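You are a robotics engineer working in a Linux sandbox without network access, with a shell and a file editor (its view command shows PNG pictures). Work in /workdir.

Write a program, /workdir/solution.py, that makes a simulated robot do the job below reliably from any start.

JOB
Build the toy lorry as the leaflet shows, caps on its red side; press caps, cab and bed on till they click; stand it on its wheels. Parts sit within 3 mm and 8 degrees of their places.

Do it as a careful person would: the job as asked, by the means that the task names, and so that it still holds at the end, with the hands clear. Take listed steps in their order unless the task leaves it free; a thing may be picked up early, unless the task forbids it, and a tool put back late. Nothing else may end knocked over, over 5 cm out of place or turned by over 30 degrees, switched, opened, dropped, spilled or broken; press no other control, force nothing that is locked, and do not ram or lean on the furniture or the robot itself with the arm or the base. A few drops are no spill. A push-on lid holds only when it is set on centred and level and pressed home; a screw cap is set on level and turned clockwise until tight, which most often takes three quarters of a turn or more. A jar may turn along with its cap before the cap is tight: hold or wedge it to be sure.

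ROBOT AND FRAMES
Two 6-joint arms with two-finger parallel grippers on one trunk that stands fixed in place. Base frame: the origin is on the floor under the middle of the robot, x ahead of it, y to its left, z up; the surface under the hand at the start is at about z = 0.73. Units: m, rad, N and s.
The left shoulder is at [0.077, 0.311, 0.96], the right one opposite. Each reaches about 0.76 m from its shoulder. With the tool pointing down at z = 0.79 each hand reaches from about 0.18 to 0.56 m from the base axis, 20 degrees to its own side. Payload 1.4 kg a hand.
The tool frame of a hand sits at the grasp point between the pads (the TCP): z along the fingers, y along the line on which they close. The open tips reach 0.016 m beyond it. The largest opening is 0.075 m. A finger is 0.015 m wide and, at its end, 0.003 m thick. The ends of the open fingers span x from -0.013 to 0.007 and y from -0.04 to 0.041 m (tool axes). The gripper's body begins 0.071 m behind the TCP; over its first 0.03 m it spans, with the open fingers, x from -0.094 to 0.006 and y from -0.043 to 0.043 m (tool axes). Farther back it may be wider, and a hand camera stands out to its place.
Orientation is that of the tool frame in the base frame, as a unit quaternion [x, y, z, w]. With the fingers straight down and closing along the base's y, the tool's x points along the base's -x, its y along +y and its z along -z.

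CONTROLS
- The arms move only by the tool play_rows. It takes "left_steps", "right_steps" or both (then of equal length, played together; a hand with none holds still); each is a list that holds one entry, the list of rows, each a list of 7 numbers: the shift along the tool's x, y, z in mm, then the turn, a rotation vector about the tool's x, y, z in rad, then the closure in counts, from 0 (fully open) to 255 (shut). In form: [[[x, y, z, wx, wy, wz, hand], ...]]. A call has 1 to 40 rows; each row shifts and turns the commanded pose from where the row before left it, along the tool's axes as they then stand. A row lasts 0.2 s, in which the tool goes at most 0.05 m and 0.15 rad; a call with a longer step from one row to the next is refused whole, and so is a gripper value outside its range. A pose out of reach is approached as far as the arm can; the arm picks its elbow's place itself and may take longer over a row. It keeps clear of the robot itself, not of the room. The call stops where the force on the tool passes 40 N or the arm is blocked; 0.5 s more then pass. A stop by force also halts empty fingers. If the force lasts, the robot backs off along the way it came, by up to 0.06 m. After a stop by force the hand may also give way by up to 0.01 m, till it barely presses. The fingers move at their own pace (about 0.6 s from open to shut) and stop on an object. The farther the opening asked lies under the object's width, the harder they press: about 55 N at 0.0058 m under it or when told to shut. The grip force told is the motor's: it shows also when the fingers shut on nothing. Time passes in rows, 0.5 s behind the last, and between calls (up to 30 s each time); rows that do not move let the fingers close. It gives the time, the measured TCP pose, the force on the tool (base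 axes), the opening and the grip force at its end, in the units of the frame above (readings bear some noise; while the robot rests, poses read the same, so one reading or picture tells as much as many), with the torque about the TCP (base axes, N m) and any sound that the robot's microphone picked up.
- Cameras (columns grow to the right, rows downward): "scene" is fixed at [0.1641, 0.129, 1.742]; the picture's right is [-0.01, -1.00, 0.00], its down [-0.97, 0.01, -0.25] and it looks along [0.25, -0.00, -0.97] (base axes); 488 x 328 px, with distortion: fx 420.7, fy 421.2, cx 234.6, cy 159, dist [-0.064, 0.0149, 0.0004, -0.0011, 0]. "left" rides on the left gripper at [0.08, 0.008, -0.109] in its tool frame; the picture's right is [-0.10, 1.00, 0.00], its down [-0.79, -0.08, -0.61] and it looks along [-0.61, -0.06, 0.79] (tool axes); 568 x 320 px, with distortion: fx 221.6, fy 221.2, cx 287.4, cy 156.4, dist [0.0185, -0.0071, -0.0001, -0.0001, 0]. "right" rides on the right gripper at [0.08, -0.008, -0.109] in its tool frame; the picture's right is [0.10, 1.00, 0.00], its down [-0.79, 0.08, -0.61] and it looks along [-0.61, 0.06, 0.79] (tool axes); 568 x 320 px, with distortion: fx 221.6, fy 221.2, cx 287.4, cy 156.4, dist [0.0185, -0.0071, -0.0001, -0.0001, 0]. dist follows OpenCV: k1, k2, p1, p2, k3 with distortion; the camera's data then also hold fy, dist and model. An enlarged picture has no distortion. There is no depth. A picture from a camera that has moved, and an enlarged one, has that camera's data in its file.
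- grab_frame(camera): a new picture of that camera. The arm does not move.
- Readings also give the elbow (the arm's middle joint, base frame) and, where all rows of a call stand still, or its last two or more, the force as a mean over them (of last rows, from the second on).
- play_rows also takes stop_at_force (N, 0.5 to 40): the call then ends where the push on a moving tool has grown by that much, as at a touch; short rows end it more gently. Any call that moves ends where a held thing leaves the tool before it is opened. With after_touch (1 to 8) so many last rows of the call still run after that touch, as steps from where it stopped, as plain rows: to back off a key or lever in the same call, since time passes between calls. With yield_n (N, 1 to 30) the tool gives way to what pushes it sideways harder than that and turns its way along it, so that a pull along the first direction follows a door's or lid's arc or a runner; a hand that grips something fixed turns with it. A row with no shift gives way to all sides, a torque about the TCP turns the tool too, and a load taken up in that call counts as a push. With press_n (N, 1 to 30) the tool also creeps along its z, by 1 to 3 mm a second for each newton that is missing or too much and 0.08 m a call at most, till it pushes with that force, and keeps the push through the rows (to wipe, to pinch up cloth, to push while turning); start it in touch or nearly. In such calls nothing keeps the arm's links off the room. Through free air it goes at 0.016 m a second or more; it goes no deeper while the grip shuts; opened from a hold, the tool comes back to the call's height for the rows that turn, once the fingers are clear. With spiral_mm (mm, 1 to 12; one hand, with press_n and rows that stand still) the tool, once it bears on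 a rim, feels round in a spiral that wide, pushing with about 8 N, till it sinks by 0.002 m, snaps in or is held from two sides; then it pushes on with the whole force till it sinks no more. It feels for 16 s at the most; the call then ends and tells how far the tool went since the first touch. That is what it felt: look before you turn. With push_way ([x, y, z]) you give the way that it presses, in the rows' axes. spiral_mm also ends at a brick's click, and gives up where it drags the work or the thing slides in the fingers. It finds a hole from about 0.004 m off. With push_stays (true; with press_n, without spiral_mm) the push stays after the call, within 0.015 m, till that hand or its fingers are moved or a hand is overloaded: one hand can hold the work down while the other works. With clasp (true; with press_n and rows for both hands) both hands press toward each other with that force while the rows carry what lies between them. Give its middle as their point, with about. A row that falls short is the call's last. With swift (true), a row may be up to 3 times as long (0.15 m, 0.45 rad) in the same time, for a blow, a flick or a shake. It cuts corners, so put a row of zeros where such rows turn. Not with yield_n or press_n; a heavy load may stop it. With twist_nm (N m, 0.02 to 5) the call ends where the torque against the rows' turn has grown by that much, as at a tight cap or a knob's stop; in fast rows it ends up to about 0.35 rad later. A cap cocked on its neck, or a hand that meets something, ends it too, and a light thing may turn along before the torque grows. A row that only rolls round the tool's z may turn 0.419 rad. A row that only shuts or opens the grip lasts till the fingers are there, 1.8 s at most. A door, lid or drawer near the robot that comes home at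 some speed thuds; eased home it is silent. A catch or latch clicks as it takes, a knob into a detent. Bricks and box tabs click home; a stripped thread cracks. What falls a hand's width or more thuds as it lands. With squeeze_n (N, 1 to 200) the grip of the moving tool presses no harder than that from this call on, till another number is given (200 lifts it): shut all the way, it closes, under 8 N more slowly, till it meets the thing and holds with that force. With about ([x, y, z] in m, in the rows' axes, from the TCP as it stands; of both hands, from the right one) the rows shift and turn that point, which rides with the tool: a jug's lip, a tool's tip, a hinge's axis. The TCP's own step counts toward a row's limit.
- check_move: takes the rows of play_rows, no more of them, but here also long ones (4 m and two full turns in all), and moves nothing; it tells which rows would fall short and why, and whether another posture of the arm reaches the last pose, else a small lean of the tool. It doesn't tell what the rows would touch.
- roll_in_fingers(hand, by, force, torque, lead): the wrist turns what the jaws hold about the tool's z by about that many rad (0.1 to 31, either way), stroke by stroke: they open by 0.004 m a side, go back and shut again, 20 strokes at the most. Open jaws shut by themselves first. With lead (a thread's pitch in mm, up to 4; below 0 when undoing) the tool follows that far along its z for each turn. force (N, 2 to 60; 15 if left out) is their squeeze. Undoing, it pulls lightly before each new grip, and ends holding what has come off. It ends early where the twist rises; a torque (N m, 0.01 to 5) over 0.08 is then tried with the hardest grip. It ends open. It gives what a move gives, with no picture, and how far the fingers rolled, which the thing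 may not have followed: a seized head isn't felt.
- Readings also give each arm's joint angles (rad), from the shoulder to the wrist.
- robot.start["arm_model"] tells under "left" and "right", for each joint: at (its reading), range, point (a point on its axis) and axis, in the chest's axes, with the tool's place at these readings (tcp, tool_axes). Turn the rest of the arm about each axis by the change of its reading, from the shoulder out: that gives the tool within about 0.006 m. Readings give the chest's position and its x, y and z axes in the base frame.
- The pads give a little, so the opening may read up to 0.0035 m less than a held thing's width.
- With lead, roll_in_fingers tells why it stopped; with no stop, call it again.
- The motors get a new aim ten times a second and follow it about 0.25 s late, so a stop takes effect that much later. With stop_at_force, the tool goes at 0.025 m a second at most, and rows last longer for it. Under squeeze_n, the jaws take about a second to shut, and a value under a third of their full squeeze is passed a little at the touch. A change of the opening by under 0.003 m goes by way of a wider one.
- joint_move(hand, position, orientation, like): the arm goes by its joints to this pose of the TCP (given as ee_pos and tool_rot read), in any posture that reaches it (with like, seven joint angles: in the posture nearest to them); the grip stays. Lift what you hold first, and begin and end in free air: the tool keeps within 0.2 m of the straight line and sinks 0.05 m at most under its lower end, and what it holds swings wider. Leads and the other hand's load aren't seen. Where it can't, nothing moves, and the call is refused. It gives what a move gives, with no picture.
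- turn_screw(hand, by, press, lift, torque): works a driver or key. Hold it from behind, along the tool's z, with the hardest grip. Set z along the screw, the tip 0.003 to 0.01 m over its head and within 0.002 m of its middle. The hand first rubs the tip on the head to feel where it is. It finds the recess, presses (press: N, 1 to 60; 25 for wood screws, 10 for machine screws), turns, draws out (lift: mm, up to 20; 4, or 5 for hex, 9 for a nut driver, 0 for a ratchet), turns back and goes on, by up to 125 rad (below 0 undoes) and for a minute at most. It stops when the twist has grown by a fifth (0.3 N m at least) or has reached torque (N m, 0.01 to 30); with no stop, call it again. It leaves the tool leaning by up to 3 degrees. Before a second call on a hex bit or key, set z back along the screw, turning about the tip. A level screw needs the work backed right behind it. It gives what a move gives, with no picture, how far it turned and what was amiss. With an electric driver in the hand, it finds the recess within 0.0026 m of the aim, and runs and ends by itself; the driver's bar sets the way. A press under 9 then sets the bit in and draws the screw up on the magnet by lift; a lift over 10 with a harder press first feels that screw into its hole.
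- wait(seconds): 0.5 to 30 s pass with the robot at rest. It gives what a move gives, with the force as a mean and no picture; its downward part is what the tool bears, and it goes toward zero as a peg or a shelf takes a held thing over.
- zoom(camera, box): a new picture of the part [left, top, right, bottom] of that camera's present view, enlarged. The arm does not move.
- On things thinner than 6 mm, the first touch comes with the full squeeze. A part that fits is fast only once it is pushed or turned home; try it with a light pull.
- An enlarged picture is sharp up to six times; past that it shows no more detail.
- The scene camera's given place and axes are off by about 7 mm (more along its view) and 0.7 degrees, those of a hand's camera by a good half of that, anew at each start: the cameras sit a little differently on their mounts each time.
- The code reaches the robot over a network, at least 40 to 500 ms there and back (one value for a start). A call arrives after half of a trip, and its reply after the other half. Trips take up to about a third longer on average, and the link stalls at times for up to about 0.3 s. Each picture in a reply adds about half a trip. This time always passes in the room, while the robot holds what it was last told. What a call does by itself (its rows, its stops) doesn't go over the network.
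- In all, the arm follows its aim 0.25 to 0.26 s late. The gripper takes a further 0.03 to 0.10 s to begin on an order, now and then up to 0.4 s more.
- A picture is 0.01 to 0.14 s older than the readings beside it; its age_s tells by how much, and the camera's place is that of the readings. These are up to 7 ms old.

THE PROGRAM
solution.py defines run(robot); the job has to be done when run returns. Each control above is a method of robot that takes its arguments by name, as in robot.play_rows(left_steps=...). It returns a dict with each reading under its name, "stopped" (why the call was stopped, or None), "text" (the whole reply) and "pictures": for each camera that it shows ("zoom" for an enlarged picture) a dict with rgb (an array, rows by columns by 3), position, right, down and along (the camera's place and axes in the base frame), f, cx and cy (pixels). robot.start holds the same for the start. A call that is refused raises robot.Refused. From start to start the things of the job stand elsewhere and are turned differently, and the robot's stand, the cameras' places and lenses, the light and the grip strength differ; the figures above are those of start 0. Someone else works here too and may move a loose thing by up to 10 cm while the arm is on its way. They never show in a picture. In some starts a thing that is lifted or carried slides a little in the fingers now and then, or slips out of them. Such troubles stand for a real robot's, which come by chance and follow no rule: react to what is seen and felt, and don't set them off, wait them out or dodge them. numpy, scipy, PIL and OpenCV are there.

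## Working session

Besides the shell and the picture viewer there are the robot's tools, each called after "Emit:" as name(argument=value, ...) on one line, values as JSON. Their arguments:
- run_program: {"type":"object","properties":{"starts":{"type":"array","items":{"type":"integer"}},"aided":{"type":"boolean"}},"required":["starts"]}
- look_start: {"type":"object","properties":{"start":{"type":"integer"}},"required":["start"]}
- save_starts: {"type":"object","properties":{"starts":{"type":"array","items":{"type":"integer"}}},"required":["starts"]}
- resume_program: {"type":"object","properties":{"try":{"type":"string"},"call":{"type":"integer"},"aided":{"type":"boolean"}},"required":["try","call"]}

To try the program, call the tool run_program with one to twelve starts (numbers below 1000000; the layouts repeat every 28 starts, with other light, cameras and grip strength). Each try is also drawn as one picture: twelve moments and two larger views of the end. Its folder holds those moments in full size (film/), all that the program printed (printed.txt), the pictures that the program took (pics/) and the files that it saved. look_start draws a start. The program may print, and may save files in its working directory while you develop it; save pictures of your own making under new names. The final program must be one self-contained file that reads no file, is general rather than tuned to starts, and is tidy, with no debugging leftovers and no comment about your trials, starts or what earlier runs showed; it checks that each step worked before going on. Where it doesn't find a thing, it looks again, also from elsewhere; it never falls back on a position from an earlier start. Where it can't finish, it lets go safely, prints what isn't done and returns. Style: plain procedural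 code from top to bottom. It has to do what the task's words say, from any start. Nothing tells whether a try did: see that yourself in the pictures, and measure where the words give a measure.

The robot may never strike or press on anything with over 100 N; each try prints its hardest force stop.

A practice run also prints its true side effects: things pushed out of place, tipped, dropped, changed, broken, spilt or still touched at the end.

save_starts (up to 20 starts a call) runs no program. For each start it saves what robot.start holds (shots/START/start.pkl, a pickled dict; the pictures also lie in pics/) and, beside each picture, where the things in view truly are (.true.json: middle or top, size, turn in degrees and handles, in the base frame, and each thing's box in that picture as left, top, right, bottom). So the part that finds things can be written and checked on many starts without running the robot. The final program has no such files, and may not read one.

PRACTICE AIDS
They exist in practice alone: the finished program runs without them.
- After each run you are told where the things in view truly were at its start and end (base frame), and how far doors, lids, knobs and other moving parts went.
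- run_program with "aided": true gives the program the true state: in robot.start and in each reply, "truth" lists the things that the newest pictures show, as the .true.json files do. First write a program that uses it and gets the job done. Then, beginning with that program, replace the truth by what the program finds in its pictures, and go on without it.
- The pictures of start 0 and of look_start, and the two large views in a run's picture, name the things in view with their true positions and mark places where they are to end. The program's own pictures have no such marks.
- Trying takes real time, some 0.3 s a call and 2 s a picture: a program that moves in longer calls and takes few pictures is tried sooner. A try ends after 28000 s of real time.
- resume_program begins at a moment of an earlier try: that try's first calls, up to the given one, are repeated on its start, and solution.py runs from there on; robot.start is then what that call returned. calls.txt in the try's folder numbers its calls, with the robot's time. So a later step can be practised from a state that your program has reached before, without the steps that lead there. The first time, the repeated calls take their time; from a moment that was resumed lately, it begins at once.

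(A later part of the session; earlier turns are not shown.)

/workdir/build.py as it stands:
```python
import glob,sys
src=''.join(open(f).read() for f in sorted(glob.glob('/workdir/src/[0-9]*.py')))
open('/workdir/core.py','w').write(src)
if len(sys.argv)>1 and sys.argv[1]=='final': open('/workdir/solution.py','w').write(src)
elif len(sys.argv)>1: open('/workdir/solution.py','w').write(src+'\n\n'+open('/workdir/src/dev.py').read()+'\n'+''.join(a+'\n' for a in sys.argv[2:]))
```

```bash
cd /workdir && cat v/probe2.py; ls runs/032*; cat runs/032*/log.txt | tail -60; cat t_replay.py
```

```text
import copy
def free_fit(w,arm,tag):
    view0=picture(w,arm)
    r=w.robot; w.robot=None; view,v=copy.deepcopy((view0,w)); w.robot=r
    a=view.arm; T0=where(a); rows=a.rows[PASSING]; v.P[rows,rows]+=0.08**2; s=''
    for kind in ('wheel','jig','chassis','cab','bed','axle','spacer','cap'):
        for t in [t for t in v.things if t.kind==kind]:
            if share_in_view(v,view,t)<0.4: continue
            fo=fit(v,view,t); fo=fo and fit(v,view,t,fo.pose,8)
            if fo and fo.support>0.7: accept(v,t,fo); s+=' %s'%(kind[:3])
    d=difference(where(a),T0)
    say(tag,'q',a.q/DEG,'a-q',(arm.aim-arm.q)*1e3,'shift',d[:3]/MM,'joints',a.x[PASSING]/DEG,s)
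def run(robot):
    w=restore(robot,'/workdir/runs/031_start23/w0058.pkl'); arm=w.arms['left']
    call_on(w,arm); set_opening(w,arm,0.024)
    say('offsets',arm.x[OFFSET]/DEG,'sd',np.sqrt(np.diag(w.P))[:6]/DEG,'flex',arm.x[FLEX]*1e3)
    def Q(q2,q3,tilt=172): return np.array([-12.5,q2,q3,tilt-q2-q3,19,-16])*DEG
    def post(q3): return Q(62-0.49*(q3-33),q3)
    home=PARKED.copy()
    travel(w,arm,post(70)+joint_error(arm,post(70))); free_fit(w,arm,'start'); free_fit(w,arm,'start')
    for q3 in (60,50,44,38,33,28,25,28,33,38,44,50,60):
        follow(w,arm,list(np.linspace(arm.q,post(q3),4)[1:])); free_fit(w,arm,'sweep %d'%q3); w.robot.wait(seconds=1); free_fit(w,arm,'     ')
    for end in (Q(71.7,34),post(34),post(45),Q(66,45)):
        follow(w,arm,[post(50)]); follow(w,arm,[home]); follow(w,arm,[end])
        for k in range(6): free_fit(w,arm,'fast %d'%k)
    follow(w,arm,[post(50)]); follow(w,arm,[post(34)]); follow(w,arm,list(np.linspace(arm.q,Q(71.7,34),6)[1:]))
    for k in range(4): free_fit(w,arm,'slow %d'%k)
calls.txt
film
film.png
log.txt
moves.txt
pics
printed.txt
solution.py
texts.txt
  60    90 offsets [-4.6 -1.4 -0.3 -6.2 -1.9 -0.3] sd [0.1 0.5 0.9 0.3 0.1 0.2] flex [ 0.   1.7  1.  11.   0.4  0. ]
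  62    93 start q [-12.4  44.3  69.2  58.6  19.1 -15.7] a-q [ -4.3   3.9   6.  -12.6   5.3  -9.3] shift [-1.1  2.6  0.3] joints [ 0.2 -0.6  0.9 -0.4 -0.3  0.2]  whe jig cha axl axl spa
  63    93 start q [-12.5  44.3  69.2  58.5  19.1 -15.7] a-q [ -4.1   4.    5.9 -12.2   5.4  -9. ] shift [-1.1  2.7  0.3] joints [ 0.2 -0.6  0.9 -0.4 -0.3  0.2]  whe jig cha axl axl spa
  65    96 sweep 60 q [-12.5  48.2  60.7  63.   18.8 -16.2] a-q [ -4.2  16.2 -12.    6.8  -0.7  -5.1] shift [-1.5  2.7 -0.1] joints [ 0.2 -0.8  1.3 -0.6 -0.3  0.2]  whe jig cha axl axl spa
  67    98       q [-12.5  48.3  60.6  63.   18.8 -16.2] a-q [ -4.   15.7 -11.2   6.7  -0.7  -5. ] shift [-1.5  2.7 -0. ] joints [ 0.2 -0.7  1.2 -0.5 -0.3  0.1]  whe jig cha axl axl spa
  69   100 sweep 50 q [-12.6  53.9  49.4  68.6  19.  -16.1] a-q [-3.1 11.7  0.5  0.9  4.7  4.9] shift [-3.   3.5 -0.4] joints [ 0.2 -1.5  2.8 -1.3 -0.3  0.1]  whe jig cha axl axl spa spa
  71   102       q [-12.6  54.   49.3  68.7  19.  -16.1] a-q [-3.1 11.2  1.9  0.1  4.7  4.9] shift [-3.3  3.5 -0.7] joints [ 0.2 -1.7  3.2 -1.6 -0.3  0.1]  whe jig cha axl axl spa spa
  73   104 sweep 44 q [-12.5  56.8  43.7  71.6  19.1 -16. ] a-q [-3.2  9.2  4.2 -3.5  3.7  5.5] shift [-5.2  3.3 -0.9] joints [ 0.1 -2.4  4.7 -2.2 -0.3  0.1]  whe jig cha axl axl spa spa
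  75   106       q [-12.5  56.8  43.6  71.7  19.1 -16. ] a-q [-3.3  8.4  5.6 -4.2  3.7  5.4] shift [-5.2  3.3 -1.1] joints [ 0.1 -2.5  4.8 -2.3 -0.3  0.1]  whe jig cha axl axl spa spa
  77   108 sweep 38 q [-12.6  59.8  37.1  74.6  18.8 -15.9] a-q [-2.2  6.4 16.1 -5.5 -1.4  4.1] shift [-7.   3.9 -1.7] joints [ 0.1 -3.6  7.1 -3.3 -0.3  0. ]  whe jig cha axl axl spa spa
  79   111       q [-12.6  59.7  37.2  74.6  18.8 -15.9] a-q [-2.2  6.6 15.1 -5.4 -1.5  4. ] shift [-7.1  4.2 -1.9] joints [ 0.2 -3.7  7.4 -3.4 -0.2  0. ]  whe jig cha axl axl spa spa
  81   112 sweep 33 q [-12.4  63.5  30.8  78.3  19.  -16. ] a-q [  0.5 -18.4  48.7 -27.2   5.4  -3.8] shift [-5.   0.9  4.4] joints [-0.1 -5.2  8.9 -4.7 -0.3  0.1]  whe jig cha axl axl spa spa
  83   115       q [-12.3  63.3  32.1  78.   19.  -16. ] a-q [  0.1 -14.7  25.6 -20.7   5.4  -4.1] shift [-12.6   2.3  -3.4] joints [-0.2 -5.5 11.2 -4.8 -0.4 -0.1]  whe jig cha axl axl spa spa
  85   117 sweep 28 q [-12.5  65.7  26.9  79.6  19.1 -16. ] a-q [ -3.3 -34.4  37.1 -19.6   3.7  -4.2] shift [-10.4   3.    1.2] joints [-0.1 -5.5 10.2 -3.9 -0.4 -0.2]  whe jig cha axl axl spa spa
  87   119       q [-12.5  65.7  27.4  79.6  19.1 -16. ] a-q [ -3.6 -34.6  28.2 -20.3   3.9  -4.3] shift [-16.4   6.1  -4.1] joints [ 0.1 -5.8 12.1 -4.  -0.1  0.1]  whe jig axl axl
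  89   121 sweep 25 q [-12.6  67.2  21.7  82.9  18.7 -16. ] a-q [ -2.2 -56.2  81.5 -49.5  -0.1  -3.5] shift [-8.   0.9  6.9] joints [-0.4 -4.8  7.7 -2.5 -0.9 -0.4]  whe jig axl axl
  91   123       q [-12.6  63.9  26.4  79.8  18.7 -16. ] a-q [-2.6  1.  -1.7  4.6 -0.2 -4. ] shift [-16.3   5.4  -5. ] joints [ 0.1 -1.2  3.3  2.1  0.  -0.3]  whe jig spa
  93   125 sweep 28 q [-12.6  64.7  28.4  79.6  19.  -16. ] a-q [-0.9 -2.8  3.  -5.6  6.2 -3.7] shift [-18.8   4.1  -3.5] joints [-0.3 -4.8 10.  -2.1 -0.8 -0.8]  whe jig axl
  95   128       q [-12.6  64.7  28.3  79.7  19.  -16. ] a-q [-0.9 -3.6  5.2 -6.5  6.2 -3.7] shift [-15.2   4.3  -2.8] joints [-0.1 -1.5  3.5  1.6 -0.3 -0.5]  whe jig spa
  97   129 sweep 33 q [-12.4  61.9  31.7  77.9  19.1 -16. ] a-q [  1.4 -18.6  29.2 -21.6   4.4  -3.7] shift [-19.7   4.9  -9.6] joints [-0.1 -5.6 12.6 -4.2 -0.3 -0.2]  whe jig cha axl axl spa
  99   132       q [-12.4  62.1  31.2  78.1  19.1 -16. ] a-q [  1.5 -21.8  38.6 -24.7   4.7  -3.4] shift [-14.8   3.5  -4.3] joints [-0.1 -5.9 12.1 -4.9 -0.3 -0.1]  whe jig cha axl axl spa spa
 101   134 sweep 38 q [-12.5  57.9  39.4  73.9  18.9 -16. ] a-q [ -2.4   7.6   5.1 -10.5  -2.1  -4. ] shift [-22.    7.8 -17.8] joints [ 0.1 -4.4 12.1 -4.1 -0.3 -0.1]  whe jig cha axl axl spa
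 103   136       q [-12.6  57.9  38.9  73.8  18.9 -16. ] a-q [-2.   7.5 14.4 -9.9 -2.1 -3.3] shift [-8.2  4.5 -2.4] joints [ 0.2 -4.   7.9 -3.7 -0.3  0.1]  whe jig cha axl axl spa spa
 105   138 sweep 44 q [-12.4  55.9  45.   70.7  19.1 -16. ] a-q [ 1.3 18.3 -4.6  3.6  3.8 -3.5] shift [-5.7  2.3 -1.2] joints [-0.  -2.4  4.7 -2.3 -0.3  0.2]  whe jig cha axl axl spa spa
 107   140       q [-12.4  55.9  45.   70.7  19.1 -16. ] a-q [ 1.3 17.8 -3.5  3.3  3.8 -3.5] shift [-5.6  2.3 -1.2] joints [-0.  -2.3  4.6 -2.2 -0.3  0.2]  whe jig cha axl axl spa spa
 109   142 sweep 50 q [-12.5  54.5  49.6  68.6  18.9 -16. ] a-q [-2.8 -0.5  7.6 -2.6 -2.8 -4. ] shift [-3.1  2.9 -0.3] joints [ 0.1 -1.4  2.6 -1.2 -0.3  0.1]  whe jig cha axl axl spa spa
 111   144       q [-12.5  54.5  49.6  68.6  18.9 -16. ] a-q [-2.8 -0.9  7.6 -2.7 -2.8 -4.1] shift [-3.1  2.8 -0.2] joints [ 0.1 -1.4  2.6 -1.2 -0.3  0.1]  whe jig cha axl axl spa spa
 113   146 sweep 60 q [-12.6  49.6  60.2  63.3  19.  -16. ] a-q [ -1.5 -19.2   6.   -3.7   4.1  -4.5] shift [-1.1  2.8 -0.1] joints [ 0.2 -0.6  1.  -0.4 -0.3  0.2]  whe jig cha axl axl spa
 115   149       q [-12.5  49.6  60.2  63.2  19.1 -16. ] a-q [ -2.5 -19.3   5.6  -3.5   4.1  -4.8] shift [-1.4  2.3  0.2] joints [ 0.1 -0.6  1.  -0.3 -0.3  0.2]  whe jig cha axl axl spa
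 119   157 fast 0 q [-12.5  74.2  31.4  67.9  18.8 -15.8] a-q [ -2.4 -26.3  36.4 -31.    7.3  -7.1] shift [0. 0. 0.] joints [-0.  0.  0.  0.  0. -0.] 
 120   157 fast 1 q [-12.5  74.1  31.6  67.6  18.8 -15.8] a-q [ -2.3 -25.4  32.8 -24.5   7.4  -7.2] shift [27.3 20.5 30.3] joints [ 1.7 -2.9 -1.4 -1.2 -3.   4.3]  axl
 121   157 fast 2 q [-12.5  74.1  31.6  67.4  18.8 -15.8] a-q [ -2.2 -25.2  31.8 -22.    7.4  -7.1] shift [11.7 -0.5 27.2] joints [ 0.1 -5.6  5.1 -4.2 -0.8  0.2]  jig axl axl spa spa
 122   157 fast 3 q [-12.5  74.1  31.7  67.4  18.8 -15.8] a-q [ -2.2 -25.2  31.1 -21.2   7.3  -7.1] shift [-2.4  1.6  8.4] joints [ 0.1 -5.8  9.7 -5.3 -0.3  0.3]  jig axl axl spa spa
 123   157 fast 4 q [-12.5  74.   32.3  67.2  18.8 -15.8] a-q [ -2.3 -23.   19.5 -18.5   7.4  -7.1] shift [-15.5   6.8  -1. ] joints [ 0.1 -4.5  9.1 -2.4 -0.4  0.1]  jig axl
 124   157 fast 5 q [-12.5  74.   32.4  67.2  18.8 -15.8] a-q [ -2.3 -22.9  19.3 -18.3   7.4  -7.1] shift [-21.6  11.5   0.7] joints [ 0.4 -9.2 18.1 -7.6 -0.2  0.5]  jig axl
 128   168 fast 0 q [-12.6  62.5  33.   77.2  18.4 -15.9] a-q [ -0.2  -1.6   4.2 -17.   13.8  -3.8] shift [20.1 -7.5 41.5] joints [-0.3 -3.2 -2.6 -2.5 -0.8 -1.1]  cha spa
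 129   168 fast 1 q [-12.6  62.6  32.8  76.7  18.4 -15.9] a-q [-0.1 -2.8  7.1 -8.6 13.8 -3.6] shift [16.3 -5.6 28. ] joints [-0.3 -1.  -4.  -0.8 -0.9 -0.1]  jig axl spa spa
 130   168 fast 2 q [-12.6  62.5  32.9  76.6  18.4 -15.9] a-q [-0.1 -2.4  5.9 -6.9 13.8 -3.6] shift [ 2.1  1.1 11. ] joints [ 0.1 -4.2  5.6 -3.9 -0.3  0.2]  whe jig cha axl axl spa spa
 131   168 fast 3 q [-12.6  62.5  33.3  76.6  18.4 -15.9] a-q [-0.3 -2.2 -2.5 -6.3 13.8 -4.1] shift [-9.5  3.8 -2.5] joints [ 0.  -4.7  9.4 -4.2 -0.4  0. ]  whe jig cha axl axl spa spa
 132   168 fast 4 q [-12.6  62.5  33.3  76.6  18.4 -15.9] a-q [-0.3 -2.2 -2.4 -6.3 13.8 -4.1] shift [-9.4  3.8 -2.6] joints [ 0.1 -4.7  9.4 -4.2 -0.3  0.1]  whe jig cha axl axl spa spa
 133   168 fast 5 q [-12.6  62.5  33.3  76.6  18.4 -15.9] a-q [-0.3 -2.3 -2.2 -6.5 13.8 -4.1] shift [-9.5  3.8 -2.5] joints [ 0.  -4.7  9.5 -4.2 -0.4  0. ]  whe jig cha axl axl spa spa
 137   180 fast 0 q [-12.5  56.7  42.   72.3  18.6 -15.7] a-q [ -2.4   6.1  38.6 -27.2  11.1  -7.6] shift [ 6.7  0.  12.1] joints [ 0.1 -1.7  0.6 -1.7 -0.3  0.2]  whe jig cha axl axl spa spa
 138   180 fast 1 q [-12.4  56.7  42.3  72.1  18.6 -15.7] a-q [ -3.    6.8  32.3 -23.8  10.8  -7.8] shift [-4.5  3.1 -1. ] joints [ 0.1 -2.3  4.4 -2.  -0.3  0.1]  whe jig cha axl axl spa spa
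 139   180 fast 2 q [-12.4  56.7  42.3  72.1  18.6 -15.7] a-q [ -3.    6.7  32.2 -23.7  10.8  -7.8] shift [-4.4  3.1 -0.9] joints [ 0.1 -2.2  4.2 -1.9 -0.3  0.1]  whe jig cha axl axl spa spa
 140   180 fast 3 q [-12.4  56.6  42.4  72.   18.6 -15.7] a-q [ -3.    7.2  31.1 -23.3  10.8  -7.7] shift [-4.4  3.2 -1. ] joints [ 0.1 -2.2  4.3 -2.  -0.3  0.1]  whe jig cha axl axl spa spa
 141   180 fast 4 q [-12.4  56.6  42.4  72.   18.6 -15.7] a-q [ -3.    7.   31.  -23.3  10.7  -7.8] shift [-4.5  3.3 -1.1] joints [ 0.1 -2.3  4.5 -2.2 -0.3  0.1]  whe jig cha axl axl spa spa
 142   180 fast 5 q [-12.4  56.7  42.4  72.   18.6 -15.7] a-q [ -3.    6.8  31.2 -23.6  10.8  -7.7] shift [-4.5  3.1 -1. ] joints [ 0.1 -2.3  4.4 -2.1 -0.3  0.1]  whe jig cha axl axl spa spa
 146   191 fast 0 q [-12.5  66.6  42.4  62.2  18.8 -15.6] a-q [ -2.3   4.6  35.9 -24.8   8.2  -9.9] shift [4.3 1.6 9.9] joints [ 0.2 -2.6  3.  -2.5 -0.3  0.2]  whe jig axl axl spa spa
 147   191 fast 1 q [-12.5  66.6  42.8  62.2  18.8 -15.6] a-q [ -2.4   5.3  29.  -24.6   8.1 -10.2] shift [-6.1  4.5  0.2] joints [ 0.2 -3.1  5.8 -2.7 -0.4  0.1]  whe jig axl axl spa spa
 148   191 fast 2 q [-12.5  66.6  42.8  62.3  18.8 -15.6] a-q [ -2.4   5.   29.4 -25.    8.1 -10.2] shift [-6.2  4.5  0.1] joints [ 0.2 -3.1  5.9 -2.8 -0.4  0.1]  whe jig axl axl spa spa
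 149   191 fast 3 q [-12.5  66.7  42.8  62.3  18.8 -15.6] a-q [ -2.3   4.6  29.8 -25.1   8.1 -10. ] shift [-6.2  4.6  0.2] joints [ 0.2 -3.1  5.8 -2.7 -0.4  0.1]  whe jig axl axl spa spa
 150   191 fast 4 q [-12.5  66.6  42.8  62.2  18.8 -15.6] a-q [ -2.2   5.1  28.7 -24.7   8.1  -9.9] shift [-6.1  4.6  0. ] joints [ 0.2 -3.   5.8 -2.7 -0.4  0.2]  whe jig axl axl spa spa
 151   191 fast 5 q [-12.5  66.6  42.8  62.2  18.8 -15.6] a-q [ -2.2   4.8  28.9 -24.7   8.1  -9.9] shift [-6.2  4.6  0.2] joints [ 0.2 -3.1  5.9 -2.8 -0.4  0.1]  whe jig axl axl spa spa
 155   199 slow 0 q [-12.5  72.2  32.2  67.   19.  -16.1] a-q [ -3.7  -1.3  45.6 -20.2  11.5   6.1] shift [-4.4  2.5  5.3] joints [ 0.1 -5.8 10.3 -5.5 -0.3  0.2]  jig axl axl spa spa
 156   199 slow 1 q [-12.6  72.3  32.6  67.   19.  -16.1] a-q [ -3.2  -2.4  37.8 -20.2  11.6   6.3] shift [-13.4   5.5  -0.8] joints [ 0.  -5.6 11.1 -4.3 -0.7  0.1]  jig axl axl
 157   199 slow 2 q [-12.6  72.3  32.6  67.   19.  -16.1] a-q [ -3.2  -2.7  38.4 -20.7  11.6   6.3] shift [-18.3  11.1   0.6] joints [ 0.5 -8.7 16.9 -7.3 -0.4  0.4]  jig axl axl
 158   199 slow 3 q [-12.6  72.3  32.7  67.   19.  -16.1] a-q [ -3.1  -1.9  36.3 -19.5  11.6   6.3] shift [-13.4   5.8  -0.7] joints [ 0.  -5.7 11.3 -4.3 -0.7  0.1]  jig axl axl
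"""replay(run_dir, upto_call): restores the last dumped state before that call and replays the recorded replies."""
import sys,os,re,json,glob,ast,types,pickle
os.makedirs('/workdir/v/rp',exist_ok=True); os.chdir('/workdir/v/rp')
src=open(os.environ.get('CORE','/workdir/core.py')).read()+'\n'+open(os.environ.get('DEVF','/workdir/src/dev.py')).read()
exec(compile(src,'/workdir/v/dev_all.py','exec'),globals()); open('/workdir/v/dev_all.py','w').write(src)
sys.path.insert(0,'/workdir'); from mont import mont
class Stop(BaseException): pass
class Replay:
    start=None
    class Refused(Exception): pass
    def __init__(s,d,upto):
        s.d=d; s.upto=upto; s.T={}
        for m in re.finditer(r'^(\d+) (\w+) (\{.*?\}) (.*?)(?=^\d+ \w+ \{|\Z)',open(d+'/texts.txt').read(),re.S|re.M): s.T[int(m[1])]=(m[2],m[4])
        s.names={int(l.split()[0]):l.split()[3] for l in open(d+'/calls.txt')}
        fs=sorted([f[:-5] for f in glob.glob(d+'/pics/*.json') if '/000_' not in f and 'true' not in f],key=lambda f:int(f.split('/')[-1].split('_')[0]))
        s.pics=dict(zip([n for n in sorted(s.names) if s.names[n] in('zoom','grab_frame')],fs))
    def __getattr__(s,name):
        def call(**k):
            n=DEV.calls
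            if n>s.upto: raise Stop()
            if s.names[n]!=name: print('DIVERGED at',n,name,s.names[n]); raise Stop()
            if name in('zoom','grab_frame'):
                cam='zoom' if name=='zoom' else k['camera']; f=s.pics[n]
                j=json.load(open(f+'.json')); j['rgb']=cv2.imread(f+'.png')[:,:,::-1]
                return dict(text='',stopped=None,pictures={cam:j})
            text=s.T[n][1]; r=dict(text=text,stopped=None)
            for l in text.splitlines():
                if l.startswith('stopped'): r['stopped']=l
                elif ': ' in l:
                    a,b=l.split(': ',1)
                    try: r[a]=ast.literal_eval(b)
                    except Exception: pass
            return r
        return call
LAST=Record()
def _keep(v,w,arm,about=None): LAST.view=v; LAST.w=w; LAST.before=pickle.dumps((v,Record(**{**w.__dict__,'robot':None}))); 
wrap('picture',after=_keep)
def state_at(run,call,quiet=True):
    """(view, w) as they were right after picture `call` was taken."""
    d='/workdir/runs/'+run; fs=[f for f in sorted(glob.glob(d+'/w*.pkl')) if int(f[-8:-4])<call]
    if not quiet: DEV.log=sys.stdout
    w=restore(Replay(d,call),fs[-1])
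    try:
        for st in _steps()[DEV.step:]: persist(w,*st[1:])
    except Stop: pass
    return pickle.loads(LAST.before)
def show(w,view,name,fits=()):
    im=np.clip(255*(np.clip(view.rgb[:,:,::-1],0,255)/255)**0.7,0,255).astype(np.uint8).copy(); C=camera_pose(view.arm)
    for t,T,col in [(t,where(t),(0,255,0)) for t in w.things if t.kind in PLAINEST_FIRST]+[(t,T,(255,0,255)) for t,T in fits]:
        p,n,k,sh=outline(view,t,inverse(C)@T,solids_in_view(w,view,t))
        for u in pixels(view,p): cv2.circle(im,tuple(int(x) for x in np.rint(u)),1,col,-1)
    cv2.imwrite('/workdir/v/'+name,im)
def brief(f): return f and 'sup %.2f sur %.1f share %.2f n %d con %.2f'%(f.support,f.surprise,f.share,f.count,f.contrast)
def state(run,call):
    return pickle.load(open('/workdir/runs/%s/w%04d.pkl'%(run,call),'rb'))[2]
def why(w,thing,top=6):
    rows=[]
    for arm in w.arms.values():
        sc=scene_at(w,arm,thing)
        for g in grips(thing):
            for turn in symmetries(thing.kind):
                T0=where(thing)
                if T0[2,:3]@turn[:3,:3]@T0[2,:3]<0.97: continue
                T=T0@turn@g.T; res=[]
                on=hand_spheres(round(wide_enough(g.width,SPARE_OPENING)/MM))
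                for h in [0*UP,*way_out(T,height_of(thing))]:
                    Th=shifted(T,h); q=joint_angles(arm.hand,Th); room=np.minimum(q-JOINT_LOW,JOINT_HIGH-q)-[0,0,0,0,.12,0]
                    fr=freedom(sc,arm_spheres(arm.hand,q,on)); res.append((room.min()-9*(q[2]<0.25),room.argmin(),fr.min(),fr.argmin(),q))
                bad=sum(max(0.03-r[0],0)*10+max(0.35-r[2],0)*0.3 for r in res)
                rows.append((bad,arm.hand,g.cost,g.width,np.round(T[:3,2],2).tolist(),np.round(T[:2,0],1).tolist(),[(round(float(r[0]),2),int(r[1]),round(float(r[2]),2),sc.poses[r[3]][:3,3].round(2).tolist()) for r in res]))
    for r in sorted(rows,key=lambda r:r[0])[:top]: print('%.2f %s c%.0f w%.3f'%r[:4],*r[4:])
def got(run,call): return pickle.load(open('/workdir/v/st/%s_%s.pkl'%(run,call),'rb'))
```

```bash
cd /workdir && python3 build.py && OMP_NUM_THREADS=1 timeout 550 python3 t_model.py
```

```text
start15 l 11 chi2 1.85 -> 0.68 off [ 0.4 -0.8  1.1  1.1  2.4 -1.8] flex [ 1.3 -1.7  5.8  9.3] t [8.2 5.6 1.2]
start21 l 5 chi2 0.54 -> 0.48 off [-0.2 -0.5  0.6 -0.4 -0.7 -3. ] flex [ 1.2 -1.3 10.9  0.2] t [1.6 1.8 1.7]
start21 r 8 chi2 1.14 -> 0.48 off [ 0.3 -0.6  0.5 -2.7  1.7 -2.1] flex [ 1.6  0.  14.3  2.7] t [-7.8  2.8  4.6]
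start22 l 4 chi2 1.85 -> 0.72 off [-0.2 -1.  -1.1 -1.5 -0.8 -3.8] flex [ 1.6  0.   5.2 -0.1] t [-10.3   1.   -4.4]
start22 r 11 chi2 0.50 -> 0.37 off [-0.4 -0.6  0.2 -0.  -1.2  0.6] flex [ 0.8 -0.7 13.   3.3] t [ 0.7 -2.6 -0.4]
start23 l 10 chi2 6.53 -> 0.50 off [-1.3 -0.8 -0.2 -6.5 -2.1 -0.7] flex [ 1.7 -0.1  9.8  3.7] t [-27.2   4.1   2.2]
start23 r 5 chi2 2.07 -> 0.26 off [ 0.4 -0.3 -0.5  3.3  0.5 -2.1] flex [0.5 0.4 5.2 0.1] t [13.8 -1.  -3.8]
start24 l 9 chi2 1.28 -> 0.47 off [-0.  -0.2  0.2  0.9 -0.8  2.4] flex [ 0.3  1.1 12.5  6.5] t [ 6.5 -3.1  0.5]
start24 r 7 chi2 2.28 -> 0.69 off [-0.1 -0.6  0.3 -3.7  1.3  3.4] flex [ 1.7  1.1 12.9  1.1] t [-12.4   0.    6. ]
start25 l 9 chi2 1.46 -> 0.60 off [ 0.6 -0.2  0.9 -2.3  2.2 -0.5] flex [ 0.8 -1.7  8.7  0.1] t [-6.4  3.5  3.6]
start25 r 5 chi2 0.54 -> 0.45 off [ 0.3 -1.1  0.4 -0.5  1.7 -0.1] flex [ 1.6  0.6  7.4 -0.1] t [1.4 2.  0.4]
start26 l 7 chi2 2.77 -> 0.40 off [ 0.9 -0.8 -2.2 -1.5  2.6 -1.8] flex [ 1.8 -0.3  6.6 -0.1] t [-15.    3.   -7.2]
start26 r 10 chi2 4.15 -> 0.69 off [-0.3 -0.7  0.5  2.6  0.8 -1.1] flex [ 0.8  1.1 12.8 -0.2] t [15.1  4.5  0.2]
start27 l 7 chi2 1.82 -> 0.58 off [ 0.2 -0.7  0.9  1.6 -0.3  1.9] flex [ 1.  -0.4 10.3  1. ] t [11.  -1.3  0.3]
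start27 r 6 chi2 1.21 -> 0.81 off [-0.4 -1.3  1.  -0.5  0.2  3.9] flex [2.5 1.  8.1 0.7] t [ 5.  -0.2  4.8]
[0.459 0.308 0.92  0.065]
[[ 0.3  1.8  0.6  0.8  0.5  0.9  1.5  0.4  0.2  1.6  1.1  1.5  0.2  0.4  0.8]
 [-0.5 -0.4 -1.5 -0.8 -0.7  0.1 -0.7  1.1 -1.8  1.  -0.6  0.5 -0.5  1.9 -0.6]
 [ 0.1 -0.1 -0.2 -0.1  0.7  0.6 -0.1 -0.4  0.1  0.2 -0.4  0.9  0.6 -0.3 -1.2]] [0.5 1.  0.5]
offset sd [0.5 0.7 0.9 2.5 1.5 2.3] t [11.6  2.9  3.5] flex mean [ 1.3 -0.1  9.6  1.9]
```

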